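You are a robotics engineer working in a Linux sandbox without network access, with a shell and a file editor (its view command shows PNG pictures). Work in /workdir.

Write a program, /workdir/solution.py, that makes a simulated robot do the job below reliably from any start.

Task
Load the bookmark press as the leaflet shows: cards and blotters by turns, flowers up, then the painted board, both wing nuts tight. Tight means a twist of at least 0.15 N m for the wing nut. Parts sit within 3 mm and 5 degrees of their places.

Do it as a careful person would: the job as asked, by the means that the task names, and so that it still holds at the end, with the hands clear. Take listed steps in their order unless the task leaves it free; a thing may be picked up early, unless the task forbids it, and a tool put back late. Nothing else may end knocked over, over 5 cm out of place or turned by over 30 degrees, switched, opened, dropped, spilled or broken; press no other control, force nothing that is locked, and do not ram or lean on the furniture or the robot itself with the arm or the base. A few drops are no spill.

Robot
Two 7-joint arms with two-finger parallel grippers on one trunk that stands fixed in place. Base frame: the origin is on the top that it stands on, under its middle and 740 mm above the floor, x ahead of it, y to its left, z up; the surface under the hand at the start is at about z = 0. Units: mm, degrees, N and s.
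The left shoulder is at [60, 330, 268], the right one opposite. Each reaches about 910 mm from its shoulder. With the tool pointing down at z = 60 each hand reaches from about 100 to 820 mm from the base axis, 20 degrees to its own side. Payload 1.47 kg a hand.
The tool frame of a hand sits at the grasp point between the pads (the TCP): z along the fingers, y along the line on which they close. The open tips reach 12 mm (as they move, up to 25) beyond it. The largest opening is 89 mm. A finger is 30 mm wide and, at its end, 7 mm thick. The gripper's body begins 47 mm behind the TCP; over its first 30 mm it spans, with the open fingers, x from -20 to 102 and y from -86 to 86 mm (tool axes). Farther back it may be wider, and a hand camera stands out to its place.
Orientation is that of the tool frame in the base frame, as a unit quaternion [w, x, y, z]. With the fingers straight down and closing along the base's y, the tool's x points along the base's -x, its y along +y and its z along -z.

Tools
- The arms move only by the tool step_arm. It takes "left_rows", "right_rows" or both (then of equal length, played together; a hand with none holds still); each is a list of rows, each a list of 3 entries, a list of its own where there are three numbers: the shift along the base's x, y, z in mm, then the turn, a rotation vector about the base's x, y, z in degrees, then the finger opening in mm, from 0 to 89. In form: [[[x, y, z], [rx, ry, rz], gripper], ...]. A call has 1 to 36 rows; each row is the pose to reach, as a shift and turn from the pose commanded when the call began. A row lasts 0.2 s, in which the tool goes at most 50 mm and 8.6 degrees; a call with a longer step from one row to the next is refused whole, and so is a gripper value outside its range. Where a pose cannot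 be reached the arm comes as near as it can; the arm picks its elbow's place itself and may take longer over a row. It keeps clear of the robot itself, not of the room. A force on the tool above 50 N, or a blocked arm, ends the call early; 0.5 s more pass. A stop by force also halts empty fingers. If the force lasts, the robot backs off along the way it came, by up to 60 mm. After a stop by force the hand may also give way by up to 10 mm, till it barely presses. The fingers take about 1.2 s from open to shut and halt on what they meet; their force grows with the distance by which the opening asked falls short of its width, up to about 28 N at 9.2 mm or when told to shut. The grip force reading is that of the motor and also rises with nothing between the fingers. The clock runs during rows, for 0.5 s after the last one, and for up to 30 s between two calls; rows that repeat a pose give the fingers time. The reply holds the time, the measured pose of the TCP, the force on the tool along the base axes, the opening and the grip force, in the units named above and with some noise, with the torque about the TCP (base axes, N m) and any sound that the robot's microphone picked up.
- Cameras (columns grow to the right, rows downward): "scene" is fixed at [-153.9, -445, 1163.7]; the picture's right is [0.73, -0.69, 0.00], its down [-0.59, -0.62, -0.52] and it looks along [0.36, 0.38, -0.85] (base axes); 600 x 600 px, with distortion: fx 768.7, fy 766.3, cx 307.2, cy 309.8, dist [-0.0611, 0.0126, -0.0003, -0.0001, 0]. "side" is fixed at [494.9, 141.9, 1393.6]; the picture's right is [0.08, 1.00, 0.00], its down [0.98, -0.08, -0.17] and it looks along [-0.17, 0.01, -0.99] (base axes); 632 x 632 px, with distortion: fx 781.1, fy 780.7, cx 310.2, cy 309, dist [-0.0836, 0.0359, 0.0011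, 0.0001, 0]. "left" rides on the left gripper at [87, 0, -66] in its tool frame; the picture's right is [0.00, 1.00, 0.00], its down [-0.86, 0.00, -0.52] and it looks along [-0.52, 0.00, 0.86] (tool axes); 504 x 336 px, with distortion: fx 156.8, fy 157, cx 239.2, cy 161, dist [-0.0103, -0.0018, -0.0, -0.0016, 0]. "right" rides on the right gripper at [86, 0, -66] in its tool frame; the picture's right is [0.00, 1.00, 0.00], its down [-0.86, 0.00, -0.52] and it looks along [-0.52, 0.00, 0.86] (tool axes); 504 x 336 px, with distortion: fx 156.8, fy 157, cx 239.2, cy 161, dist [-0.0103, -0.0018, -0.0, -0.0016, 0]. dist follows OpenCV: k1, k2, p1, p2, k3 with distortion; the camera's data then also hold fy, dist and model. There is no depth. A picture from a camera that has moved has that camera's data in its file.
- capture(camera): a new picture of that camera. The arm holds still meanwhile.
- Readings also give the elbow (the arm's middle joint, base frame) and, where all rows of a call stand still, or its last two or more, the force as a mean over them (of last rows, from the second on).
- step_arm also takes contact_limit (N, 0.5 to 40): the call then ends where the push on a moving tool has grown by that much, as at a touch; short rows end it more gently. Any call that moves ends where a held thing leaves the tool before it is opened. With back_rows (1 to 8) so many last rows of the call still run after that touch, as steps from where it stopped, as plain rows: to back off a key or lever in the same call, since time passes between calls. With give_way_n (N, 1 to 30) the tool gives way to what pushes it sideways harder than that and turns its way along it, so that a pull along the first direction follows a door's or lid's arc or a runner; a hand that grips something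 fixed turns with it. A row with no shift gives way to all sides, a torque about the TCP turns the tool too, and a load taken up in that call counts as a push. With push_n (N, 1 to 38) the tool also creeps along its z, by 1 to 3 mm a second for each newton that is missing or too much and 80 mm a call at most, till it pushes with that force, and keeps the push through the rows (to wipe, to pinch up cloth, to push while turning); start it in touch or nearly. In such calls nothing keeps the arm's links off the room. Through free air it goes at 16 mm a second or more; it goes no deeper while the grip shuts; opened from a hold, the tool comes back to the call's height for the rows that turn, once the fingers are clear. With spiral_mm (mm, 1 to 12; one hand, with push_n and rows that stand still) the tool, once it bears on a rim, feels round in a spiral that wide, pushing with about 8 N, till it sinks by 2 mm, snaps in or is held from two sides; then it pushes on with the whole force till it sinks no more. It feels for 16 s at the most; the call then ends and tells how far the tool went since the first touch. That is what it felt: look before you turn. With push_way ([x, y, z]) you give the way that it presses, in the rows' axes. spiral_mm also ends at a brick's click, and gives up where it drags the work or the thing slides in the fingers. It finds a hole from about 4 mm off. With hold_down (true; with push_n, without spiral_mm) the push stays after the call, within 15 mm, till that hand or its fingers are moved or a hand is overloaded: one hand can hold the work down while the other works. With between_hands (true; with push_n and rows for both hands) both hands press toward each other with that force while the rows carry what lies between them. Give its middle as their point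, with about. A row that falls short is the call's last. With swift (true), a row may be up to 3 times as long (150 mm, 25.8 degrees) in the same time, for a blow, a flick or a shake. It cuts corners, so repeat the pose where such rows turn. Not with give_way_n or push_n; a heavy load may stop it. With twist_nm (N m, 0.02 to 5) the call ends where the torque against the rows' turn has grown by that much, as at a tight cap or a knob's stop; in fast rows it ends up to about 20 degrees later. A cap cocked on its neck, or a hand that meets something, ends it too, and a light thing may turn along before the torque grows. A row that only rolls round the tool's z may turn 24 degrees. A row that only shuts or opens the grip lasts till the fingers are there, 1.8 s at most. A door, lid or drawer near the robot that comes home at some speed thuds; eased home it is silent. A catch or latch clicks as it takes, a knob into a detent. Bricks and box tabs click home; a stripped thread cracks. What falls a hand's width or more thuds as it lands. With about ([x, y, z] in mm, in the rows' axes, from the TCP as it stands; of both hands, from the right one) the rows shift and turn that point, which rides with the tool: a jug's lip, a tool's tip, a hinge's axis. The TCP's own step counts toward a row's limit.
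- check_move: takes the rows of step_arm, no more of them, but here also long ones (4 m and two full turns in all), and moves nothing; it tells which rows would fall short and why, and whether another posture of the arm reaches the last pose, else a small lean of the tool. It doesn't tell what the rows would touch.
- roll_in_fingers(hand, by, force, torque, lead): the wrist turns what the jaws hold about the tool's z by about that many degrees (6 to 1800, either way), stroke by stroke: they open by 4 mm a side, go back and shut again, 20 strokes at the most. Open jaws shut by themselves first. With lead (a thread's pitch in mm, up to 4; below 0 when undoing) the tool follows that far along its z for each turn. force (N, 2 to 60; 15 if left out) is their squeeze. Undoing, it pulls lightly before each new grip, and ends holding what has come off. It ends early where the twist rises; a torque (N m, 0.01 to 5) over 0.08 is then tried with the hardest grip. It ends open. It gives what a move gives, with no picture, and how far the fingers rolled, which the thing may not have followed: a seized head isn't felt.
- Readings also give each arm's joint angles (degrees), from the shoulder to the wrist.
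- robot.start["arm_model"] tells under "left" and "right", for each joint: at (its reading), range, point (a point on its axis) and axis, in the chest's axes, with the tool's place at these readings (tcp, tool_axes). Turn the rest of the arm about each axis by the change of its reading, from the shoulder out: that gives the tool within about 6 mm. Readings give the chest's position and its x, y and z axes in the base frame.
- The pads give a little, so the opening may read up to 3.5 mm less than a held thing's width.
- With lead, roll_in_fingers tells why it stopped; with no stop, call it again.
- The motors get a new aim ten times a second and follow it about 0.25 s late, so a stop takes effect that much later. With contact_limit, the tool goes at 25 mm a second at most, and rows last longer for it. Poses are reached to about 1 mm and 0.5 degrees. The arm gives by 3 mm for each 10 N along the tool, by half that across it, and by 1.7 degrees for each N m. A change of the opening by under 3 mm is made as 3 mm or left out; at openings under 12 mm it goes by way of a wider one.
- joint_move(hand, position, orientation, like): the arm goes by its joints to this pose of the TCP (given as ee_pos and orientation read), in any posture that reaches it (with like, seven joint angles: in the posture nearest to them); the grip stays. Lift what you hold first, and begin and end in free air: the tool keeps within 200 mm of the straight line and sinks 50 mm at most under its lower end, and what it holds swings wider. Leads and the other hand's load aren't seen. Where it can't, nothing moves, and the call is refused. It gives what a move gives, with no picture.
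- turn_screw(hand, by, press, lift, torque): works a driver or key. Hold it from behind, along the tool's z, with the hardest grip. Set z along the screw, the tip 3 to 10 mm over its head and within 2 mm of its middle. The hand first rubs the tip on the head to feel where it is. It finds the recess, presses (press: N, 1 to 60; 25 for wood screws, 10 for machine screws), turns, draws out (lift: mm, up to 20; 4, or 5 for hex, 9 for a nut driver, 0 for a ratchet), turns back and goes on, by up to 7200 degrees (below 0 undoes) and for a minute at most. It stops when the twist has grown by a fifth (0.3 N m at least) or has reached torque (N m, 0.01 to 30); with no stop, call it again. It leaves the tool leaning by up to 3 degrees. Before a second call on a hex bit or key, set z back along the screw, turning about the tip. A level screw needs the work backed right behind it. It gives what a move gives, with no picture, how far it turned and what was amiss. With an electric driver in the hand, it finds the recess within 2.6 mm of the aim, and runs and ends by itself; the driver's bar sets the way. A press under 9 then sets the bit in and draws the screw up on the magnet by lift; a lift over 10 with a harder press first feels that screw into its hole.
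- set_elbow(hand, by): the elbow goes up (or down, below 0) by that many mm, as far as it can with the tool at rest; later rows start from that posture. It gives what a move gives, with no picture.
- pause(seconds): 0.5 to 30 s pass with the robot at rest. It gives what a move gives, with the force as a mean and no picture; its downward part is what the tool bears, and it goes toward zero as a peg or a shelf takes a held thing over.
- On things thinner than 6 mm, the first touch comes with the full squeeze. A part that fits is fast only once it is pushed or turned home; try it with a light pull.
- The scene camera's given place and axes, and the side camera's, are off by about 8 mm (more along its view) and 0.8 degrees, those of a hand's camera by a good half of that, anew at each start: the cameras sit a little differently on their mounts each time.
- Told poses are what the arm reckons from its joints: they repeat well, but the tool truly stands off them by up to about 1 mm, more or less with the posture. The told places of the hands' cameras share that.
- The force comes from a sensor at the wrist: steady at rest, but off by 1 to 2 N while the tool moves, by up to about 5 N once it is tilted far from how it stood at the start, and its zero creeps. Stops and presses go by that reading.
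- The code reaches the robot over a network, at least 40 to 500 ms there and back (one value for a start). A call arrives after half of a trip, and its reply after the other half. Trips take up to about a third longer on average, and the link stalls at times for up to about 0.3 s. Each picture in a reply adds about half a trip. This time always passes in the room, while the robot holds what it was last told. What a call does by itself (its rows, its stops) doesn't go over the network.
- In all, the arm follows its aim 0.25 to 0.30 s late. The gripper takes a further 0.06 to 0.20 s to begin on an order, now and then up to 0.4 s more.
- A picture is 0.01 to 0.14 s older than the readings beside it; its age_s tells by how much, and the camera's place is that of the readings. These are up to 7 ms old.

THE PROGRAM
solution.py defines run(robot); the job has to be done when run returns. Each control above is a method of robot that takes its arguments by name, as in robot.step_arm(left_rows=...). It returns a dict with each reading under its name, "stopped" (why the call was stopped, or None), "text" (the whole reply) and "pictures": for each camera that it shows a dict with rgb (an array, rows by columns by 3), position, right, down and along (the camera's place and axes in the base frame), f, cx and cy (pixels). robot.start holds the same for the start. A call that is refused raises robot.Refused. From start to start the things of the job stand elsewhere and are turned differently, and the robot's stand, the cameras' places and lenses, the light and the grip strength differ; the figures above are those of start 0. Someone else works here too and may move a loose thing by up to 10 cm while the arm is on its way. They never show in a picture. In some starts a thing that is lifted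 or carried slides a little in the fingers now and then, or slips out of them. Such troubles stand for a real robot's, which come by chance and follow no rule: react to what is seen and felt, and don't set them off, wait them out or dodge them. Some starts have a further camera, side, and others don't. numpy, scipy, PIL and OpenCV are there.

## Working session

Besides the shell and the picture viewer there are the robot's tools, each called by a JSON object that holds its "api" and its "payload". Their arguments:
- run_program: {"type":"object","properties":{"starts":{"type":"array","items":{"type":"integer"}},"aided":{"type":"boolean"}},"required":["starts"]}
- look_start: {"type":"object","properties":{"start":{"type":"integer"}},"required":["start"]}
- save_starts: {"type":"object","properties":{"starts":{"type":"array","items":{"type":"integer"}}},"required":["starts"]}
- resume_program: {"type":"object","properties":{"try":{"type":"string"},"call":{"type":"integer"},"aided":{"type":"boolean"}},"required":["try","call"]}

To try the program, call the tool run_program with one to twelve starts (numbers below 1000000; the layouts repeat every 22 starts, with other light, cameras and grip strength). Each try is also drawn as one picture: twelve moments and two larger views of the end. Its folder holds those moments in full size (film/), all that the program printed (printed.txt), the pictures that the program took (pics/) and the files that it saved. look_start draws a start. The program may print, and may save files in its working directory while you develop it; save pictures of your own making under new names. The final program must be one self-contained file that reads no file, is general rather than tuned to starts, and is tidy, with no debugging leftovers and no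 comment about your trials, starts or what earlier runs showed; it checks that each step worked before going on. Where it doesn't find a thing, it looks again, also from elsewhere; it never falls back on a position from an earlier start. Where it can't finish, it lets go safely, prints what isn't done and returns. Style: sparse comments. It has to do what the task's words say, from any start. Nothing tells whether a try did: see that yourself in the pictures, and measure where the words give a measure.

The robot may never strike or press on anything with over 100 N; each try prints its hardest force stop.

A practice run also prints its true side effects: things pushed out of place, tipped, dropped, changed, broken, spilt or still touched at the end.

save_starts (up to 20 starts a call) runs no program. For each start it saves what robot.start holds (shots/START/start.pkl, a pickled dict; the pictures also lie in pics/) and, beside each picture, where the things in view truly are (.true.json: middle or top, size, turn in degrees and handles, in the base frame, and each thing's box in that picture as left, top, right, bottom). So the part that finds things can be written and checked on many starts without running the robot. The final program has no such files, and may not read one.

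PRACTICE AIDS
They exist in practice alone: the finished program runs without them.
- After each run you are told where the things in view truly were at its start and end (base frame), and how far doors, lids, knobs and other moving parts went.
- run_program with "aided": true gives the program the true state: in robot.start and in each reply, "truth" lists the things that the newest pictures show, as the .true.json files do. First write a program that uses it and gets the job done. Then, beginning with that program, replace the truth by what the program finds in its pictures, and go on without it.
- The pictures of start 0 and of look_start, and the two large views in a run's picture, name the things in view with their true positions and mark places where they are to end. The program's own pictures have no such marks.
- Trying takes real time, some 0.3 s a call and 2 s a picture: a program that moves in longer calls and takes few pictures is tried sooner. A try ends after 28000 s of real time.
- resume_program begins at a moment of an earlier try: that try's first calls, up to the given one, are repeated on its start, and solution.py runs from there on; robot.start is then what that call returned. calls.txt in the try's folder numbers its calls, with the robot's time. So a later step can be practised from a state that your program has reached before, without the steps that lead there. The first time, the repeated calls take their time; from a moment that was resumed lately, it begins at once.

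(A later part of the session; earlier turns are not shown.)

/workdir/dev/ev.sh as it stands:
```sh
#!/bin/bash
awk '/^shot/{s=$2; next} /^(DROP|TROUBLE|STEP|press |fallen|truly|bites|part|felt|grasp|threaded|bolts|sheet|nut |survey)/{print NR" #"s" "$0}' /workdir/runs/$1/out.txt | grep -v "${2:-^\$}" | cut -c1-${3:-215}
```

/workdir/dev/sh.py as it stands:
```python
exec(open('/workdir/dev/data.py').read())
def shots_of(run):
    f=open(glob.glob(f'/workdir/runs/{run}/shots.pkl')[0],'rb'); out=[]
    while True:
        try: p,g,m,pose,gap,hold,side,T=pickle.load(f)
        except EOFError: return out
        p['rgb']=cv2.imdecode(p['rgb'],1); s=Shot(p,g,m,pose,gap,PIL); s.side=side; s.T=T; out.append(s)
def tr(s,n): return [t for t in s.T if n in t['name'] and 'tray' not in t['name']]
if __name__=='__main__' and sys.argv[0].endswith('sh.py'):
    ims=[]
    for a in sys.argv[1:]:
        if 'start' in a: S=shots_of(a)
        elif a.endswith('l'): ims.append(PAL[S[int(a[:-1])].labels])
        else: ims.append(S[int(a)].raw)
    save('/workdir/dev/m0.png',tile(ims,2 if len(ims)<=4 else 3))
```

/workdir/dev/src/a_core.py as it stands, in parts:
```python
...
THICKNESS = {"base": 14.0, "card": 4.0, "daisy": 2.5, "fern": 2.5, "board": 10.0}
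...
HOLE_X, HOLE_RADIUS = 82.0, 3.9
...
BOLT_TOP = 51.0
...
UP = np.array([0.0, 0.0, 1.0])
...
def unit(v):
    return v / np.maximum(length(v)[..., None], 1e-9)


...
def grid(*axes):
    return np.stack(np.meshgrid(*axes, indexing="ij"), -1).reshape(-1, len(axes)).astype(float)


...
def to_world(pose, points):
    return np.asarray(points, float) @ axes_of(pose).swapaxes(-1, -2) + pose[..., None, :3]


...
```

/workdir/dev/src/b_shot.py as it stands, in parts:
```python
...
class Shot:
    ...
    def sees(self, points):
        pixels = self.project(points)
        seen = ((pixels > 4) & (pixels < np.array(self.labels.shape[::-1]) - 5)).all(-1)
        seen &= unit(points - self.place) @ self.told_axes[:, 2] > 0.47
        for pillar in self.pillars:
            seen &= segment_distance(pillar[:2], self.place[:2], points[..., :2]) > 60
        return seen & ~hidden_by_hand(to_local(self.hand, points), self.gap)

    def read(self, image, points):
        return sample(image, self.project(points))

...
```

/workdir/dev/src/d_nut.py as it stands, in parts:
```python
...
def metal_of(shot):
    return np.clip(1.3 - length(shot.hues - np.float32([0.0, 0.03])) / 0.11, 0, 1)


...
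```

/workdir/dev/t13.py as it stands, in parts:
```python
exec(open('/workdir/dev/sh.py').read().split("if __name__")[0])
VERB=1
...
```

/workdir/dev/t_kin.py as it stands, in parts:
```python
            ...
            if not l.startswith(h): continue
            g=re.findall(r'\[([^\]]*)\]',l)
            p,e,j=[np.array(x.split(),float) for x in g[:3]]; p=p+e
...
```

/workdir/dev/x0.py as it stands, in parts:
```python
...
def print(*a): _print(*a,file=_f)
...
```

```bash
cd /workdir && dev/ev.sh 030_start0 'bolts\|survey' 190 | sed -n 1,110p
```

```text
1 # STEP finding the press and making room for the hands real 0
67 #14 press left 0 [312.97 151.13 14. 83.55 0. 0. ] [ 0.54 -1.06 -2.87 0.43 0.49 -0.12] ('T', [313.0, 151.0, 25.0], -97.0, 0)
77 #14 press strain 0.0282919585354795
114 #21 press right 0 [312.97 151.3 14. 83.2 0. 0. ] [ 0.19 -6.58 3.49 -0.08 -0.34 -0.36] ('T', [313.0, 151.0, 25.0], -97.0, 0)
115 #21 STEP taking the painted board off the blotters real 201
131 #23 sheet [ 440.07 -132.18 30.85 70.56 -0.22 2.69] ('T', [440.0, -132.0, 25.0], 71.0, 3)
134 #23 grasp [-4. 0.6 12.79 0. 0. -2.69] [0. 0. 0. 0. 0. 0. 0. 0. 0. 0. 0. 0. 0. 0. 0. 0. 0. 0.]
149 #25 STEP layer 1 (card) real 253
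160 #27 press left 0 [312.25 150.67 14. 83.66 0. 0. ]  ('T', [313.0, 151.0, 25.0], -97.0, 0)
173 #30 sheet [388.07 441.68 22.64 89.94 0.35 -1.6 ] ('T', [389.0, 442.0, 20.0], -90.0, 0)
176 #30 grasp [-4. -0.36 12.8 -0. 0. 1.6 ] [0. 0. 0. 0.21 0.29 0.28 0.28 0.07 0.2 0. 0. 0.08 0.32 0.35 0.35 0.28 0.03 0.01]
188 #32 DROP 1 card 2 [-33.06 -15.04 70.8 23.19 -0.16 -0.02] ('T', [323.0, 121.0, 16.0], -73.0, 0) ('T', [313.0, 151.0, 25.0], -97.0, 0)
189 #32 TROUBLE dropped
208 #35 press left 1 [312.93 151.28 18. 83.72 0. 0. ]  ('T', [313.0, 151.0, 25.0], -97.0, 0)
209 #35 fallen card [-29.57 -14.17 4.62 24.05 -0.48 0.75] 0.31
210 #35 truly ('T', [323.0, 121.0, 16.0], -73.0, 0) ('T', [313.0, 151.0, 25.0], -97.0, 0)
211 #35 bites [ 4.09 4.01 -33.07 -33.16 -33.11 -33.06 -33.15 3.77 12.62 4.16 4.24 4.32 4.4 4.49 4.57 4.65 4.74 4.93]
214 #35 grasp [ 4.04 0.23 17.28 180. 0. 0.75]
268 #45 press left 1 [315.27 151.1 18. 84.36 0. 0. ]  ('T', [315.0, 151.0, 25.0], -96.0, 0)
283 #45 felt 14.199999999999996
294 #47 press left 0 [314.24 151. 14. 84.47 0. 0. ]  ('T', [315.0, 151.0, 25.0], -96.0, 0)
307 #50 sheet [563.88 541.54 3.77 107.94 0.18 1.97] ('T', [564.0, 541.0, 2.0], -72.0, 0)
310 #50 grasp [-4. -0. 18.53 -0. -0. 0. ] [0. 0. 0. 0. 0. 0. 0. 0. 0. 0. 0. 0. 0. 0. 0. 0. 0. 0.]
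325 #53 threaded 0 [-0.35 -0.16 -8.1 -0.26 0.08 0.12] ('T', [315.0, 151.0, 45.0], -96.0, 0) ('T', [315.0, 151.0, 25.0], -96.0, 0)
338 #55 press left 1 [314.58 150.47 18. 84.31 0. 0. ]  ('T', [315.0, 151.0, 25.0], -96.0, 0)
344 #55 felt 18.1
346 #55 STEP layer 2 (daisy) real 557
359 #57 press right 1 [315.12 150.77 18. 83.83 0. 0. ]  ('T', [315.0, 151.0, 25.0], -96.0, 0)
372 #60 sheet [ 292.95 -107.08 20.23 89.71 -0.1 -1.5 ] ('T', [294.0, -108.0, 19.0], -90.0, 0)
375 #60 grasp [ 4. -0.36 13.8 180. -0. -1.5 ] [0.05 0.11 0.18 0.42 0.5 0.5 0.36 0.09 0.1 0.08 0.09 0.09 0.29 0.38 0.4 0.38 0.17 0.29]
387 #62 DROP 2 daisy 2 [ 7.74 -27.94 66.4 -16.31 -0.29 0.22] ('T', [280.0, 144.0, 29.0], -110.0, 20) ('T', [315.0, 151.0, 25.0], -96.0, 0)
388 #62 TROUBLE dropped
412 #65 fallen daisy [-10.13 34.41 12.72 -13. -11.95 -13.02] 0.62
413 #65 truly ('T', [280.0, 144.0, 29.0], -110.0, 20) ('T', [315.0, 151.0, 25.0], -96.0, 0)
414 #65 bites [ 8. 8. 8. 6.48 -19.64 5.01 -20.53 -19.45 -16.14 8. 8. 8. 8. 8. 8. 8. 8. 11.99]
418 #65 grasp [-4. -0. 13.8 -0. 0. 0. ]
476 #75 press left 1 [315.2 150.64 18. 84.33 0. 0. ]  ('T', [315.0, 151.0, 25.0], -96.0, 0)
496 #77 press left 1 [314.57 150.51 18. 84.35 0. 0. ]  ('T', [315.0, 151.0, 25.0], -96.0, 0)
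509 #80 sheet [ 100.91 -115.32 3.44 56.4 0.36 -1.04] ('T', [101.0, -116.0, 1.0], -124.0, 0)
512 #80 grasp [-4. -0. 18.86 0. -0. 0. ] [0. 0. 0. 0. 0. 0. 0. 0. 0.03 0. 0. 0. 0. 0. 0. 0. 0. 0.06]
520 #81 TROUBLE the left hand did not arrive (stopped in row 8 (left hand): the held thing left the tool; the commanded pose is now the measured one)
540 #84 press left 1 [314.76 151.03 18. 84.18 0. 0. ]  ('T', [315.0, 151.0, 25.0], -96.0, 0)
541 #84 fallen daisy [-103.75 59.93 0.55 -7.98 -0.6 -4.13] 0.44
542 #84 truly ('T', [245.0, 54.0, 17.0], -104.0, 5) ('T', [315.0, 151.0, 25.0], -96.0, 0)
543 #84 bites [ 0.95 5.96 5.96 5.96 5.96 5.96 5.96 5.96 9.94 1.03 -7.34 -7.4 -7.29 -7.35 -1.06 -0.96 -0.85 -0.62]
547 #84 grasp [-24. -0.99 13.76 0. -0. 4.13]
606 #94 press left 1 [315.74 150.77 18. 84.37 0. 0. ]  ('T', [315.0, 151.0, 25.0], -96.0, 0)
626 #96 press left 1 [314.74 150.72 18. 84.38 0. 0. ]  ('T', [315.0, 151.0, 25.0], -96.0, 0)
639 #99 sheet [565.1 556.97 2.92 91.31 0.48 0.11] ('T', [566.0, 557.0, 1.0], -89.0, 0)
643 #99 grasp [-4. -0. 19.38 -0. -0. 0. ] [0. 0. 0. 0. 0. 0. 0. 0. 0. 0. 0. 0. 0. 0. 0. 0. 0. 0.]
651 #100 TROUBLE the left hand did not arrive (stopped in row 16 (left hand): the held thing left the tool; the commanded pose is now the measured one)
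674 #103 fallen daisy [ 4.23 -44.39 -4.19 -0.07 0.3 23.1 ] 0.58
675 #103 truly ('T', [359.0, 149.0, 13.0], -96.0, 24) ('T', [315.0, 151.0, 25.0], -96.0, 0)
676 #103 bites [ 1.03 1.08 1.13 1.18 1.23 1.28 -15.85 -15.8 -15.34 0.99 0.95 0.9 0.85 0.8 -16.57 -16.62 -16.6 -16.14]
680 #103 grasp [-44.04 2.89 20.57 0. 0. 0. ]
702 #106 fallen daisy [ 4.26 -41.82 -3.49 0. 0.59 23.56] 0.59
703 #106 truly ('T', [356.0, 149.0, 13.0], -96.0, 25) ('T', [315.0, 151.0, 25.0], -96.0, 0)
704 #106 bites [ 1.38 1.48 1.57 1.66 1.76 1.85 -14.47 -16.94 -16.49 1.31 1.21 1.12 1.02 0.93 -15.87 -18.53 -18.48 -18.03]
705 #106 part [38. -3.74 0. ] [0.27 0.08]
731 #109 fallen daisy [ 4.68 -41.8 -3.79 -0.1 0.45 23.37] 0.57
732 #109 truly ('T', [356.0, 149.0, 13.0], -96.0, 24) ('T', [315.0, 151.0, 25.0], -96.0, 0)
733 #109 bites [ 1.23 1.3 1.37 1.44 1.52 1.59 -15.07 -17.54 -17.09 1.17 1.1 1.02 0.95 0.88 -16.15 -18.77 -18.73 -18.27]
737 #109 grasp [-4.06 2.93 20.57 -0. 0. -0. ]
759 #112 fallen daisy [ 4.19 -41.08 -4.01 -0.1 0.25 23.73] 0.57
760 #112 truly ('T', [355.0, 149.0, 13.0], -96.0, 25) ('T', [315.0, 151.0, 25.0], -96.0, 0)
761 #112 bites [ 0.89 0.92 0.96 1. 1.04 1.08 -15.24 -17.78 -17.28 0.85 0.81 0.78 0.74 0.7 -15.82 -18.44 -18.42 -17.92]
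762 #112 part [38.73 -3.81 0. ] [0.27 0.12]
789 #115 fallen daisy [ 4.31 -42.06 -4.01 -0.05 0.31 23.37] 0.59
790 #115 truly ('T', [356.0, 149.0, 13.0], -96.0, 24) ('T', [315.0, 151.0, 25.0], -96.0, 0)
791 #115 bites [ 1.05 1.1 1.15 1.2 1.25 1.3 -15.46 -17.96 -17.48 1.01 0.96 0.91 0.86 0.81 -16.19 -18.79 -18.77 -18.29]
795 #115 grasp [-44.04 2.92 20.55 0. 0. -0. ]
817 #118 fallen daisy [ 4.38 -40.32 -3.97 -0.08 0.22 23.94] 0.58
818 #118 truly ('T', [355.0, 149.0, 13.0], -96.0, 25) ('T', [314.0, 151.0, 25.0], -96.0, 0)
819 #118 bites [ 0.82 0.85 0.89 0.92 0.96 0.99 -17.66 -17.63 -17.11 0.79 0.75 0.72 0.68 0.65 -15.59 -18.22 -18.2 -17.68]
820 #118 part [39.49 -3.88 0. ] [0.16 0.3 ]
891 #130 TROUBLE the press is not to be seen
909 #133 fallen daisy [ 4.37 -41.09 -3.71 -0.03 0.42 23.75] 0.57
910 #133 truly ('T', [356.0, 149.0, 13.0], -96.0, 25) ('T', [314.0, 151.0, 25.0], -96.0, 0)
911 #133 bites [ 1.12 1.18 1.25 1.31 1.38 1.45 -14.74 -17.25 -16.77 1.06 1. 0.93 0.86 0.8 -15.73 -18.37 -18.34 -17.86]
917 #133 grasp [-34.05 2.94 20.49 0. -0. 0. ]
941 #136 press left 1 [313.26 151.21 18. 84.19 0. 0. ]  ('T', [314.0, 151.0, 25.0], -96.0, 0)
942 #136 fallen daisy [ 8.64 -97.84 36.1 -23.06 21.02 38.9 ] -1.03
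943 #136 truly ('T', [437.0, 147.0, 1.0], -95.0, 0) ('T', [314.0, 151.0, 25.0], -96.0, 0)
993 #146 press left 1 [313.62 151.02 18. 84.28 0. 0. ]  ('T', [314.0, 151.0, 25.0], -96.0, 0)
1015 #148 press right 1 [313.58 151.13 18. 83.93 0. 0. ]  ('T', [314.0, 151.0, 25.0], -96.0, 0)
1029 #151 sheet [437.15 147.7 2.31 84.75 0.14 1.05] ('T', [437.0, 147.0, 1.0], -95.0, 0)
1032 #151 grasp [ 4. 0. 19.99 180. -0. 0. ] [0. 0. 0. 0. 0. 0. 0. 0. 0.02 0. 0. 0. 0. 0. 0. 0. 0. 0.05]
1047 #154 threaded 0 [-0.05 -0.04 -7.83 0.16 0.05 0.13] ('T', [313.0, 151.0, 44.0], -96.0, 0) ('T', [314.0, 151.0, 25.0], -96.0, 0)
1060 #156 press right 2 [312.39 150.67 20.5 83.87 0. 0. ]  ('T', [314.0, 151.0, 25.0], -96.0, 0)
1061 #156 STEP layer 3 (card) real 1555
1071 #158 press left 2 [312.26 150.59 20.5 84.27 0. 0. ]  ('T', [314.0, 151.0, 25.0], -96.0, 0)
1085 #161 sheet [302.07 441.82 22.32 89.91 0.28 -1.82] ('T', [303.0, 442.0, 20.0], -90.0, 0)
1088 #161 grasp [-4. -0.41 12.79 0. 0. 1.82] [0. 0. 0. 0.22 0.33 0.3 0.3 0.07 0.21 0. 0. 0.13 0.38 0.42 0.46 0.28 0.04 0.05]
1103 #164 DROP 3 card 1 [-5.63 0.81 56.3 -0.39 1.46 -0.08] ('T', [313.0, 151.0, 16.0], -96.0, 0) ('T', [314.0, 151.0, 25.0], -96.0, 0)
1104 #164 TROUBLE dropped
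1127 #167 fallen card [ 0.12 47.55 -5. 0.12 -0.21 -24.23] 0.73
1128 #167 truly ('T', [313.0, 151.0, 16.0], -96.0, 0) ('T', [314.0, 151.0, 25.0], -96.0, 0)
1129 #167 bites [ 2.16 2.12 2.09 2.06 2.03 1.99 -13.87 1.93 -13.32 2.18 2.22 2.25 2.28 2.32 2.35 -13.34 2.42 -12.78]
1144 #167 grasp [-3.97 -3.08 19.64 0. -0. 0. ]
1202 #177 TROUBLE the press is not to be seen
1218 #180 fallen card [-0.86 -9.62 4.12 -3.56 0.03 0.42] 0.48
1219 #180 truly ('T', [323.0, 148.0, 16.0], -100.0, 0) ('T', [324.0, 148.0, 25.0], -100.0, 0)
1220 #180 bites [3.91 3.91 3.92 3.92 3.93 3.93 3.94 3.94 3.95 3.91 3.9 3.9 3.89 3.89 3.88 3.88 3.87 3.88]
1224 #180 grasp [-4. 0.13 17.68 0. 0. -0.42]
1245 #183 fallen card [-1.27 -9.41 4.15 -3.33 -0.03 0.38] 0.46
1246 #183 truly ('T', [323.0, 148.0, 16.0], -100.0, 0) ('T', [324.0, 148.0, 25.0], -100.0, 0)
1247 #183 bites [3.96 3.96 3.95 3.95 3.94 3.94 3.93 3.93 3.93 3.96 3.97 3.97 3.98 3.98 3.99 3.99 4. 4.01]
1248 #183 part [70.24 -7.05 0. ] [0.22 0.65]
1275 #186 fallen card [ -0.79 -47.22 0.55 -4.64 0.86 9.04] 0.61
1276 #186 truly ('T', [358.0, 145.0, 16.0], -101.0, 0) ('T', [357.0, 145.0, 25.0], -101.0, 0)
```

```bash
cd /workdir && cat dev/nat.py; ls runs/*/shots.pkl | wc -l; ls runs/030*/shots.pkl; du -sh runs
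```

```text
import glob,re,sys
for f in sorted(sum([glob.glob(f'/workdir/runs/{p}_*/out.txt') for p in sys.argv[1:]],[])):
    L=open(f).read().splitlines(); press=''; step=''
    for i,l in enumerate(L):
        if l.startswith('press ') and "'T'" in l: press=l[l.index("('T'"):]
        if l.startswith('STEP'): step=l[5:22]
        if l.startswith('TROUBLE') and ('nut' not in step and 'wing' not in step) and ('slipped' in l or 'askew' in l or 'held' in l or 'left the' in l or 'no longer' in l):
            mv=[x for x in L[max(0,i-8):i] if x.startswith('  l') or x.startswith('  r')]
            nx=[x for x in L[i:i+400] if x.startswith('sheet ')]
            print(f.split('/')[3],step,'|',l[8:30],'|',mv[-1][2:70] if mv else '','| P',press,'|',nx[0][6:] if nx else 'none')
57
runs/030_start8/shots.pkl
1.6G	runs
```

```bash
cd /workdir && sed -n 1130,1205p runs/030_start0/out.txt | grep -v elbow | cut -c1-180; tail -5 runs/030_start0/printed.txt
```

```text
  l 1363.9 [ 330.4 600.3 330.4 -134.72 0.11 0.04] 88.9 [0.5, 0.0, -0.1] 0.02   
  joints [-45. -18.87 0. 119.26 -0. 79.62 0. ] [-44.2 -18.9 -0.7 119.3 -0.2 79.7 0.3]
  check (row 17: the arm would meet the other arm; short by 4.0 mm and 1.0 degrees; another postur
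  check (row 18: the arm would meet the other arm; short by 4.0 mm and 1.0 degrees; another postur
  check (row 20: the arm would meet the other arm; short by 4.0 mm and 1.0 degrees; another postur
  check (row 21: the arm would meet the other arm; short by 4.0 mm and 1.0 degrees; another postur
  check (row 22: the arm would meet the robot's body; short by 21.0 mm and 7.0 degrees; another po
  check (row 12: joint 7 at its end (1 is at the shoulder); short by 45.0 mm and 16.0 degrees; ano
  check (row 11: the arm would meet the robot's body; short by 7.0 mm and 2.0 degrees; another pos
  check (row 11: the arm would meet the robot's body; short by 7.0 mm and 2.0 degrees; another pos
no route right [260.12 159.92 34.66 -95.61 0.21 24.23] 8 [-14.2 -20.8 -12.8 120.4 -4.4 80. 4.6]
  r 1373.5 [ 307.6 -163.5 211.3 -55.52 -0.27 -12.84] 66.1 [-0.1, -0.1, -0.6] 0.01   
  r 1378.3 [237. 154.8 84.8 84.48 -0.19 -24.19] 66.1 [-0.2, -0.6, 0.0] 0.04   
grasp [-3.97 -3.08 19.64 0. -0. 0. ]
  r 1382.0 [259.7 152.1 34. 84.43 -0.28 -24.09] 66.1 [-0.3, 0.1, 1.5] 0.03 {'contact_limit': 4} stopped in row 13 (right hand): touch 
  r 1384.0 [259.1 152.2 33. 84.55 -0.08 -23.94] 66.5 [-2.4, -1.7, 4.4] 0.05 {'push_n': 5}  
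  r 1386.6 [259.9 152.7 33.9 84.46 -0.43 -23.92] 55.9 [-2.1, -2.9, 7.7] 0.01 {'push_n': 8}  
  r 1388.2 [261. 151.8 55.7 84.47 -0.11 -24.27] 55.9 [-0.2, -0.6, 0.0] 0.04   
  r 1389.6 [260.6 151.6 85.2 84.47 -0.1 -24.11] 55.9 [-0.3, -0.7, -0.1] 0.05   
  r 1395.4 [314.7 139.9 85. -76.29 -0.04 -9.9 ] 55.9 [-0.9, 0.0, -1.0] 0.02   
  r 1400.4 [132.7 134. 47.9 174.5 -0.47 -0.21] 55.9 [0.2, -0.4, -0.3] 0.01   
  r 1403.1 [132.8 133.6 25.4 174.5 -0.35 -0.1 ] 55.9 [-0.8, -0.7, 0.4] 0.0 {'contact_limit': 3} stopped in row 9 (right hand): touch 
  r 1404.5 [132.8 133.7 25.4 174.5 -0.35 -0.1 ] 66.1 [-0.7, -0.5, -0.3] 0.0   
  r 1405.7 [132.7 133.3 55.3 174.38 -0.35 -0.21] 66.1 [-0.7, -0.3, -0.4] 0.01   
  r 1410.5 [ 384.7 -515.7 329.7 149.87 0.11 -0.03] 66.1 [-0.6, -0.5, -0.4] 0.0   
  joints [ 14.62 -38.18 -26.95 118.67 -21.5 90.17 21.07] [ 12.5 -37.4 -25.7 118.7 -20.5 89.7 20.1]
  joints [-29.65 -20.37 -0. 120.54 -0. 79.83 0.35] [-29.7 -20.5 -0.1 120.7 0.2 79.7 0.2]
  r 1416.0 [ 385. -514.7 329.5 149.98 0.08 -0.14] 88.9 [-0.6, -0.7, -0.5] 0.01   
  r 1418.8 [ 312.5 -468.3 241.2 101.63 25.7 0.24] 88.9 [0.6, -0.3, 0.5] -0.02   
  raised [-26.5 -51.1 12.1 159.9 -15.1 58.6 67.2] [ 312.4 -468.2 241.1 101.61 25.51 0.22]
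shot 168
  r 1422.6 [ 322.9 -259.8 230. 93.13 21.86 -0.06] 88.9 [0.4, -0.3, -0.2] -0.01   
  raised [ 12.9 -34.4 15.3 147.3 -11.8 74.7 115.9] [ 323. -260.4 230. 93.05 21.6 0.01]
shot 169
  r 1427.6 [297.3 -5.6 221.8 106.56 18.51 -0.02] 88.9 [0.4, -0.3, -0.2] 0.0   
shot 170
  r 1430.5 [198.3 -33.6 172.9 102.6 22.65 0.04] 88.9 [0.3, -0.4, 0.1] 0.0   
shot 171
  r 1434.6 [ 385.2 -516. 331.1 149.98 -0.06 -0.22] 88.9 [-0.9, -0.4, -0.4] 0.01   
  joints [-29.65 -20.37 -0. 120.54 -0. 79.83 0.35] [-29.6 -20.4 0. 120.5 0. 79.8 0.4]
  l 1439.3 [339.4 455.6 226.1 -90.66 25.32 0.02] 88.9 [0.7, -0.5, -0.3] 0.05   
  raised [-24.8 -39.4 15.2 154.5 -17.3 59.1 85. ] [339.6 454.9 225.7 -90.83 25. -0.02]
shot 172
  l 1444.0 [365.5 271.5 236.8 -95.06 18.83 0.23] 88.9 [0.3, -0.2, -0.2] 0.03   
  raised [ 4.6 -29.6 16.4 142.9 -10.9 70.4 107.7] [364.8 271.8 237.3 -95.06 18.83 0.23]
shot 173
  l 1448.0 [332.1 21. 241.9 -98.56 17.6 -0.18] 88.9 [0.3, -0.5, -0.1] 0.02   
shot 174
  l 1451.1 [ 206.4 33. 181.4 -101.53 21.35 -0.27] 88.9 [0.5, -0.1, -0.1] 0.03   
shot 175
room (-444.0, 748.0) -698.0 528.0 152.0 0.75336874
  l 1458.6 [250.2 150.1 110.2 179.66 0.11 -0. ] 88.9 [0.1, -0.2, -0.2] 0.02   
shot 176
  l 1462.9 [277.3 160.6 109.6 80.1 0.07 -0.09] 88.9 [0.3, -0.2, -0.2] 0.01   
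shot 177
fit card 2 [323.44 148.71 19.02 80.26 0.06 -0.08] 0.91 1.0 1.0
fit card 2 [323.45 148.71 18.94 80.24 0.08 -0.05] 0.91 1.0 1.0
fit card 2 [323.45 148.71 18.94 80.24 0.08 -0.05] 0.91 1.0 1.0
fit daisy 2 [312.26 150.59 20.5 84.27 0. 0. ] 0.0 0.0 0.0
fit daisy 2 [312.26 150.59 20.5 84.27 0. 0. ] 0.0 0.0 0.0
TROUBLE the press is not to be seen
  l 1467.9 [ 275.7 149.7 129.8 -179.89 -0.11 -0.11] 88.9 [0.1, -0.3, -0.4] 0.01   
shot 178
Looking again: dropped.
Looking again: the press is not to be seen.
Looking again: the press is not to be seen.
Looking again: the press is not to be seen.
Stopped: the press is not to be seen. Not done: layer 3 (card), layer 4 (fern), layer 5 (card), layer 6 (board).
```

```bash
cd /workdir && python dev/nat.py 018 019 022 023 029 030 | cut -c1-250
```

```text
018_start0 layer 4 (fern) re | the right hand did not | r 468.4 [ 379.3 -113.5 73.1 89.68 -3.56 0.01] 51.3 [0.6, -0.4, -0.8] | P ('T', [312.0, 151.0, 25.0], -97.0, 0) | none
018_start18 taking the painte | the right hand did not | r 138.3 [ 391.1 -513.3 125.1 108.17 -4.01 -0.07] 49.6 [0.0, 0.0, 0.0 | P ('T', [349.0, -154.0, 25.0], 91.0, 0) | [ 404.38 -531.1 31.2 92.82 -4.36 2.09] ('T', [404.0, -531.0, 25.0], 93.0, 5)
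018_start18 layer 1 (card) re | the left hand did not  | l 234.2 [ 350.1 -150. 76.1 -89.19 0.33 -0.16] 51.2 [-0.2, -0.3, 0.2] | P ('T', [349.0, -154.0, 25.0], 91.0, 0) | [271.35 116.69 22.06 96.45 -0.1 -0.36] ('T', [272.0, 117.0, 20.0], -84.0, 0)
018_start7 layer 2 (daisy) r | the right hand did not | r 195.2 [218.7 -59.9 125.1 -89.11 0.16 0.16] 51.2 [0.1, 0.0, -0.3] 0 | P ('T', [292.0, 150.0, 25.0], -17.0, 0) | [219.13 -72.11 20.34 85.54 -0.03 -0.07] ('T', [219.0, -73.0, 19.0], -94.0, 0)
018_start7 layer 6 (board) r | the board is askew in  | r 438.7 [295.6 150. 101.6 162.86 0.02 0.11] 56.0 [0.1, -0.2, -0.7] 0 | P ('T', [292.0, 151.0, 25.0], -17.0, 0) | [370.49 300.82 12.64 0.16 -0.14 -0.01] ('T', [370.0, 300.0, 6.0], -180.0, 0)
019_start0 layer 1 (card) re | the card slipped out | l 324.1 [314.1 146.4 76.2 82.78 0.32 -0.02] 49.8 [0.4, 0.1, -0.1] 0. | P ('T', [313.0, 151.0, 25.0], -97.0, 0) | [311.04 150.57 24.87 83.85 2.5 -21.73] ('T', [321.0, 150.0, 44.0], -94.0, 56)
019_start18 thin real 115 | the right hand did not | r 198.2 [283. 339.2 67.3 179.66 0. 0.11] 49.6 [0.3, -0.1, -0.2] 0.0  | P ('T', [349.0, -154.0, 25.0], 91.0, 0) | [279.4 334.17 3.01 -1.31 0.24 -0.24] ('T', [280.0, 334.0, 1.0], 179.0, 0)
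019_start18 thin real 115 | the right hand did not | r 344.1 [508.9 133.1 105.8 89.84 0.16 -0. ] 49.6 [0.7, -0.1, -0.2] 0 | P ('T', [349.0, -154.0, 25.0], 91.0, 0) | [520.4 203.07 3.46 90.62 -0.1 -0.33] ('T', [521.0, 202.0, 1.0], -89.0, 0)
019_start18 thin real 115 | the right hand did not | r 416.9 [417.2 263.3 105.2 -51.85 -0.2 -0.16] 49.6 [0.2, -0.3, -0.1] | P ('T', [349.0, -154.0, 25.0], 91.0, 0) | [439.74 242.08 10. 121.28 1.37 8.67] ('T', [441.0, 241.0, 10.0], -59.0, 17)
022_start18 taking the painte | the right hand did not | r 176.4 [ 113. -585.6 47.5 98.44 -0.16 -0.01] 49.6 [0.2, 0.0, 0.0] - | P ('T', [349.0, -154.0, 25.0], 91.0, 0) | [357.07 126.87 22.35 96.62 0.16 1.32] ('T', [357.0, 127.0, 20.0], -84.0, 0)
022_start18 layer 6 (board) r | the right hand did not | r 534.1 [ 349.4 -233.6 88.9 -121.43 0.04 0.16] 49.6 [0.5, -0.6, -0.7 | P ('T', [349.0, -155.0, 25.0], 91.0, 0) | [ 374.02 -289.64 17.19 10.93 -0.08 -11.81] ('T', [374.0, -291.0, 12.0], -169.0, 
022_start2 layer 6 (board) r | the right hand did not | r 590.8 [ 349.5 -157.9 86.6 -164.71 -0.05 0.34] 51.1 [0.3, -0.2, -0. | P ('T', [323.0, 97.0, 25.0], 17.0, 0) | [ 343.33 -254.48 17.95 14.63 -0.7 4.59] ('T', [343.0, -255.0, 12.0], -165.0, 0)
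022_start7 layer 4 (fern) re | the fern slipped out | r 441.2 [295.7 149.1 82.5 164.02 0.11 -0.02] 50.4 [-0.3, 0.0, 0.2] - | P ('T', [292.0, 150.0, 25.0], -17.0, 0) | [332.88 -54.77 17.3 17.46 -3.63 9.36] ('T', [332.0, -55.0, 16.0], 17.0, 8)
023_start16 layer 5 (card) re | the left hand did not  | l 427.2 [373.7 132.7 85.4 73.58 -0.39 0.14] 50.1 [-0.6, -0.8, -0.2]  | P ('T', [380.0, 106.0, 25.0], -110.0, 0) | [367.04 199.86 27.36 78.66 2.81 -17.88] ('T', [368.0, 200.0, 24.0], -102.0, 16)
023_start2 layer 1 (card) re | the card slipped out | l 261.4 [ 328.1 98.2 71.3 -162.4 0.28 -0.3 ] 51.1 [0.0, 0.2, -0.3] 0 | P ('T', [324.0, 97.0, 25.0], 17.0, 0) | [ 259.16 -183.76 21.03 103.19 -0.13 -1.26] ('T', [259.0, -184.0, 19.0], -77.0, 0)
029_start0 layer 4 (fern) re | the right hand did not | r 926.8 [304.6 147.7 84.5 -86.27 -0.16 -0.01] 49.0 [0.2, -0.2, -0.4] | P ('T', [311.0, 150.0, 25.0], -96.0, 0) | [335.36 80.8 22. 85.71 -0.02 14.82] ('T', [335.0, 80.0, 21.0], -95.0, 14)
029_start0 layer 4 (fern) re | the fern is askew in t | l 1008.4 [302.7 77.3 82.8 83.68 -0.09 -0.08] 55.9 [0.4, -0.2, -0.3]  | P ('T', [311.0, 150.0, 25.0], -96.0, 0) | [570.93 570.08 3.37 113.88 0.44 1.39] ('T', [572.0, 570.0, 1.0], -66.0, 0)
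029_start16 layer 2 (daisy) r | the right hand did not | r 1008.1 [ 384.5 112.7 87.5 -110.62 2.23 0.01] 49.5 [-0.2, 0.7, -0.9 | P ('T', [380.0, 106.0, 25.0], -110.0, 0) | [338.41 122.42 11.56 70.96 0.38 -19.52] ('T', [339.0, 122.0, 10.0], -109.0, 18)
029_start19 taking the painte | the right hand did not | r 204.7 [ 540.7 -288.5 48.8 -109.79 -0.15 -0.39] 50.0 [0.3, -0.1, 0. | P ('T', [373.0, 144.0, 25.0], 126.0, 0) | [376.65 473.63 22.59 90.43 0.5 -1.92] ('T', [376.0, 473.0, 20.0], -90.0, 0)
030_start0 layer 2 (daisy) r | the left hand did not  | l 645.9 [275.1 97.5 86. 78.97 0.34 0.13] 49.8 [0.7, 0.2, -0.3] 0.0   | P ('T', [315.0, 151.0, 25.0], -96.0, 0) | [565.1 556.97 2.92 91.31 0.48 0.11] ('T', [566.0, 557.0, 1.0], -89.0, 0)
030_start0 layer 2 (daisy) r | the left hand did not  | l 803.2 [315.2 147.3 86.2 84.57 -0.5 -0.3 ] 49.8 [0.7, 0.2, -0.3] 0. | P ('T', [315.0, 151.0, 25.0], -96.0, 0) | [437.15 147.7 2.31 84.75 0.14 1.05] ('T', [437.0, 147.0, 1.0], -95.0, 0)
030_start18 layer 1 (card) re | the right hand did not | r 404.1 [ 236.2 -140.5 84.8 -66.8 0.26 4.77] 50.0 [0.9, -0.4, -0.1]  | P ('T', [348.0, -154.0, 25.0], 90.0, 0) | [271.68 116.95 22.25 96.61 0.09 1.32] ('T', [272.0, 117.0, 20.0], -84.0, 0)
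030_start18 layer 3 (card) re | the left hand did not  | l 837.3 [346.5 328.2 84.8 176.68 0.68 -0.25] 49.2 [-0.1, 0.0, -0.5]  | P ('T', [348.0, -154.0, 25.0], 90.0, 0) | [336.65 271.32 14.18 166.6 3.57 9.8 ] ('T', [337.0, 271.0, 12.0], -14.0, 170)
030_start2 layer 4 (fern) re | the right hand did not | r 1672.3 [ 400.3 18.8 85.1 -142.8 0.22 0.07] 51.1 [-0.1, 0.0, 0.9] 0 | P ('T', [329.0, 81.0, 25.0], 10.0, 0) | [582.46 417.89 2.48 70.83 -0.11 0.32] ('T', [582.0, 418.0, 1.0], 71.0, 0)
030_start2 layer 4 (fern) re | the left hand did not  | l 1719.0 [367.9 257.7 85.6 63.45 -1.89 3.28] 50.5 [0.2, 0.1, -0.4] 0 | P ('T', [329.0, 81.0, 25.0], 10.0, 0) | [582.46 417.89 2.48 70.83 -0.11 0.32] ('T', [582.0, 418.0, 1.0], 71.0, 0)
030_start3 layer 1 (card) re | the left hand did not  | l 411.4 [ 309.2 145.9 86.4 -170.94 0.23 0.02] 49.5 [-0.2, 0.0, -0.1] | P ('T', [305.0, 145.0, 25.0], -171.0, 0) | [325.67 479.22 22.35 101.35 -0.13 -2.11] ('T', [326.0, 479.0, 20.0], -78.0, 0)
030_start3 layer 2 (daisy) r | the left hand did not  | l 831.5 [ 315.5 199.7 86.2 -156.46 0.05 -0.22] 49.5 [-0.8, -0.3, -0. | P ('T', [305.0, 144.0, 25.0], -170.0, 0) | [335.9 258.8 2.13 2.58 -0.19 -1.76] ('T', [336.0, 259.0, 1.0], -177.0, 0)
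```

View /workdir/runs/030_start0/film.png

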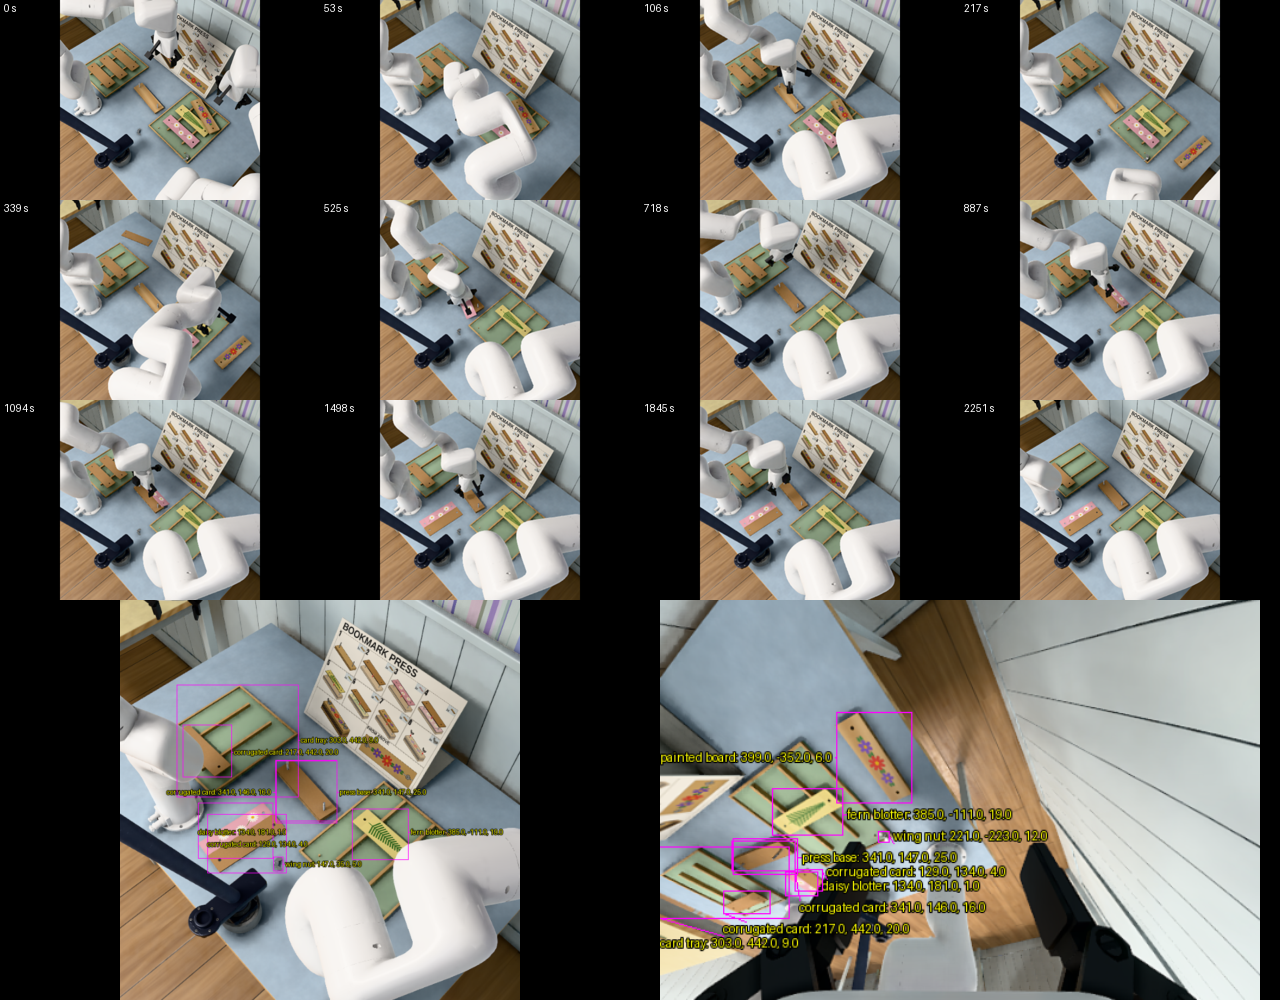

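```bash
cd /workdir && cat dev/data.py; ls runs/*/shots.pkl | tr '\n' ' '; cat runs/030_*/out.txt | grep '^bolts' | sort | uniq -c | sort -k3,3 | awk '{print}' | shuf -n 40 --random-source=solution.py
```

```text
import pickle,glob,sys,time
open('/tmp/all.py','w').write(''.join(open(f).read() for f in sorted(glob.glob('/workdir/dev/src/*.py')))); exec(compile(open('/tmp/all.py').read(),'/tmp/all.py','exec'))
def dbg(*a): VERB and print(*a)
VERB=0
truth=keep=lambda *a:""
PIL=np.array([[0,0,0],[60,330,0],[60,-330,0.]])
PAL=np.uint8([[90,140,220],[200,200,200],[120,200,120],[200,140,60],[255,150,200],[240,240,80],[0,100,0],[255,0,0],[0,0,0]])
KIND={'press base':'base','corrugated card':'card','daisy blotter':'daisy','fern blotter':'fern','painted board':'board'}
ST=[0,2,3,5,7,8,10,11,13,15,18,20]
def load(s):
    D=pickle.load(open(f'/workdir/runs/013_start{s}/log.pkl','rb'))
    for h in('left','right'):
        g=colour_gains([e['pic'] for e in D['log'] if e['cam']==h and e['tag']=='survey'][:2]); m=np.zeros(6)
        for e in D['log']:
            if e['cam']==h: e['shot']=Shot(e['pic'],g,m,e['pose']*[1,1,1,1,1,-1],e['gap'],False,PIL)
    return D
def save(name,im): cv2.imwrite(name,np.clip(im,0,255).astype(np.uint8)[...,::-1])
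def tile(ims,n):
    ims=list(ims); ims+=[ims[0]*0]*(-len(ims)%n)
    return np.vstack([np.hstack(ims[i:i+n]) for i in range(0,len(ims),n)])
np.set_printoptions(suppress=True,precision=2,linewidth=200)
runs/017_start0/shots.pkl runs/017_start1/shots.pkl runs/017_start7/shots.pkl runs/018_start0/shots.pkl runs/018_start1/shots.pkl runs/018_start18/shots.pkl runs/018_start4/shots.pkl runs/018_start7/shots.pkl runs/019_start0/shots.pkl runs/019_start18/shots.pkl runs/019_start20/shots.pkl runs/019_start4/shots.pkl runs/019_start6/shots.pkl runs/020_start0/shots.pkl runs/020_start18/shots.pkl runs/020_start20/shots.pkl runs/020_start4/shots.pkl runs/021_start0/shots.pkl runs/021_start18/shots.pkl runs/021_start20/shots.pkl runs/021_start5/shots.pkl runs/021_start6/shots.pkl runs/021_start8/shots.pkl runs/022_start0/shots.pkl runs/022_start1/shots.pkl runs/022_start10/shots.pkl runs/022_start13/shots.pkl runs/022_start3/shots.pkl runs/022_start5/shots.pkl runs/022_start8/shots.pkl runs/022_start9/shots.pkl runs/023_start11/shots.pkl runs/023_start12/shots.pkl runs/023_start14/shots.pkl runs/023_start17/shots.pkl runs/023_start18/shots.pkl runs/023_start4/shots.pkl runs/023_start6/shots.pkl runs/023_start7/shots.pkl runs/025_start15/shots.pkl runs/025_start20/shots.pkl runs/026_start15/shots.pkl runs/026_start20/shots.pkl runs/026_start37/shots.pkl runs/026_start42/shots.pkl runs/026_start59/shots.pkl runs/026_start64/shots.pkl runs/027_start15/shots.pkl runs/027_start20/shots.pkl runs/027_start37/shots.pkl runs/027_start42/shots.pkl runs/028_start1/shots.pkl runs/028_start3/shots.pkl runs/029_start21/shots.pkl runs/029_start7/shots.pkl runs/029_start9/shots.pkl runs/030_start8/shots.pkl       1 bolts [7 1] [7 1]
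      1 bolts [12 0] [12 0]
      1 bolts [ 3 12] [ 3 12]
      9 bolts [12 6] [12 0]
      1 bolts [16 21] [15 21]
      1 bolts [10 14] [10 14]
      1 bolts [79 66] [77 66]
      1 bolts [14 13] [14 13]
      8 bolts [12 13] [12 13]
      3 bolts [12 11] [12 11]
      1 bolts [ 1 12] [ 1 12]
      1 bolts [18 19] [18 19]
      1 bolts [0 5] [0 5]
      2 bolts [13 7] [13 7]
      1 bolts [14 14] [14 14]
      1 bolts [16 15] [14 0]
      1 bolts [19 19] [19 18]
      2 bolts [10 13] [10 12]
      1 bolts [11 6] [11 0]
      1 bolts [15 13] [15 4]
      1 bolts [20 17] [19 17]
      1 bolts [13 26] [8 0]
      2 bolts [15 13] [15 12]
      1 bolts [17 17] [17 16]
      1 bolts [15 18] [15 18]
      3 bolts [ 7 11] [7 0]
      1 bolts [ 9 10] [9 6]
      1 bolts [ 8 10] [8 5]
      2 bolts [11 5] [11 0]
      1 bolts [19 18] [19 18]
      1 bolts [11 13] [11 13]
      1 bolts [15 16] [15 15]
      2 bolts [ 5 11] [ 5 11]
      1 bolts [69 60] [69 59]
      1 bolts [17 22] [17 22]
      1 bolts [ 2 12] [ 2 12]
      1 bolts [14 17] [ 6 17]
      2 bolts [11 0] [11 0]
      1 bolts [ 4 13] [ 0 13]
      1 bolts [15 12] [15 11]
```

```bash
cd /workdir && cat > dev/t15.py <<'EOF'
import re
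exec(open('/workdir/dev/sh.py').read())
def score(shots,pose):
    pts=to_world(pose,grid([-HOLE_X,HOLE_X],[0],np.arange(6,BOLT_TOP-pose[2],1.5)))
    out=[]
    tried,shown,shown2=0,0,0
    for shot in shots:
        aside=7*unit(np.cross(UP,pts-shot.place))
        three=np.stack([pts,pts-aside,pts+aside])
        m,*b=shot.read(metal_of(shot),three)
        c,*cb=np.log(shot.read(shot.rgb,three)+10)
        seen=shot.sees(pts)
        tried+=seen.reshape(2,-1).sum(1)
        shown+=(seen*(m-np.max(b,0))).reshape(2,-1).sum(1)
        shown2+=(seen&(np.abs(cb-c).max(-1).min(0)>0.1)).reshape(2,-1).sum(1)
    return tried,shown/np.maximum(tried,1),shown2/np.maximum(tried,1)
R=[]
for f in sorted(glob.glob('/workdir/runs/02[39]_*/shots.pkl')+glob.glob('/workdir/runs/030_*/shots.pkl')):
    run=f.split('/')[3]; S=shots_of(run); n=-1; kind=None
    for l in open(f.replace('shots.pkl','out.txt')):
        if l.startswith('shot'): n=int(l.split()[1])
        if l.startswith('fit '): kind=l.split()[1]; cnt=int(l.split()[2])
        if re.match(r'press (left|right)|sheet ',l):
            pose=np.array(re.search(r'\[([^\]]*)\]',l).group(1).split(),float)
            if pose[2]>43: continue
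            t,a,b=score(S[n-min(cnt,3)+1:n+1],pose)
            R.append((l[:5],kind,round(a.min(),2),round(b.min(),2),t.min(),run,n,round(pose[2])))
            for s in S[n-2:n+1]: [s.__dict__.pop(k,None) for k in('rgb','hues','labels')]
for w in('press','sheet'):
  for k in THICKNESS:
    r=[x for x in R if x[0]==w and x[1]==k]
    if r: print(w,k,len(r),'metal',np.percentile([x[2] for x in r],[0,10,50,90,100]),'line',np.percentile([x[3] for x in r],[0,10,50,90,100]),min(x[4] for x in r))
print(sorted([x for x in R if x[0]=='press'],key=lambda x:x[3])[:12])
print(sorted([x for x in R if x[0]=='sheet' and x[1]!='base'],key=lambda x:-x[3])[:12])
EOF
time python dev/t15.py
```

```text
press base 42 metal [-0.56 -0.34  0.35  0.73  0.8 ] line [0.06 0.36 0.87 1.   1.  ] 42
press card 59 metal [-0.01  0.32  0.59  0.75  0.84] line [0.75 0.89 0.97 1.   1.  ] 20
press daisy 20 metal [0.14 0.29 0.52 0.75 0.85] line [0.82 0.91 0.95 1.   1.  ] 34
press fern 18 metal [0.   0.13 0.53 0.71 0.84] line [0.31 0.66 0.96 1.   1.  ] 24
press board 34 metal [0.39 0.56 0.81 0.92 0.96] line [0.78 0.92 1.   1.   1.  ] 6
sheet base 6 metal [0.27 0.34 0.44 0.57 0.6 ] line [0.62 0.78 0.93 0.97 1.  ] 40
sheet card 31 metal [-0.04 -0.03  0.    0.    0.  ] line [0.14 0.16 0.25 0.3  0.31] 30
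sheet daisy 39 metal [-0.12 -0.07 -0.03 -0.01  0.  ] line [0.   0.   0.16 0.24 0.28] 14
sheet fern 9 metal [-0.03 -0.03 -0.01  0.    0.  ] line [0.12 0.17 0.21 0.27 0.29] 32
sheet board 20 metal [-0.12 -0.09 -0.04  0.    0.  ] line [0.   0.02 0.14 0.29 0.35] 18
[('press', 'base', np.float64(-0.5), np.float64(0.06), np.int64(63), '029_start21', 14, 14), ('press', 'base', np.float64(-0.32), np.float64(0.08), np.int64(63), '029_start9', 24, 14), ('press', 'base', np.float64(-0.34), np.float64(0.19), np.int64(63), '030_start8', 14, 14), ('press', 'base', np.float64(-0.56), np.float64(0.29), np.int64(63), '023_start18', 21, 14), ('press', 'fern', np.float64(0.0), np.float64(0.31), np.int64(36), '030_start8', 109, 27), ('press', 'base', np.float64(-0.13), np.float64(0.36), np.int64(42), '023_start6', 14, 14), ('press', 'base', np.float64(-0.18), np.float64(0.4), np.int64(63), '023_start6', 31, 14), ('press', 'base', np.float64(-0.14), np.float64(0.56), np.int64(63), '029_start9', 14, 14), ('press', 'base', np.float64(-0.05), np.float64(0.57), np.int64(63), '023_start4', 14, 14), ('press', 'base', np.float64(0.16), np.float64(0.62), np.int64(63), '023_start14', 14, 14), ('press', 'fern', np.float64(0.0), np.float64(0.62), np.int64(24), '030_start8', 119, 27), ('press', 'base', np.float64(-0.36), np.float64(0.63), np.int64(63), '030_start8', 24, 14)]
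[('sheet', 'board', np.float64(0.0), np.float64(0.35), np.int64(20), '023_start18', 23, 31), ('sheet', 'board', np.float64(-0.09), np.float64(0.35), np.int64(20), '029_start7', 23, 31), ('sheet', 'card', np.float64(-0.0), np.float64(0.31), np.int64(32), '023_start17', 40, 22), ('sheet', 'card', np.float64(0.0), np.float64(0.3), np.int64(30), '023_start12', 50, 23), ('sheet', 'card', np.float64(-0.01), np.float64(0.3), np.int64(30), '023_start4', 80, 23), ('sheet', 'card', np.float64(-0.03), np.float64(0.3), np.int64(30), '023_start6', 40, 23), ('sheet', 'card', np.float64(0.0), np.float64(0.3), np.int64(30), '023_start6', 94, 23), ('sheet', 'fern', np.float64(-0.03), np.float64(0.29), np.int64(34), '023_start17', 70, 20), ('sheet', 'card', np.float64(0.0), np.float64(0.28), np.int64(32), '023_start17', 60, 22), ('sheet', 'card', np.float64(0.0), np.float64(0.28), np.int64(32), '023_start18', 30, 22), ('sheet', 'board', np.float64(-0.1), np.float64(0.28), np.int64(18), '023_start7', 23, 32), ('sheet', 'daisy', np.float64(-0.01), np.float64(0.28), np.int64(36), '029_start9', 83, 19)]
real	0m51.954s
user	0m51.168s
sys	0m0.791s
```

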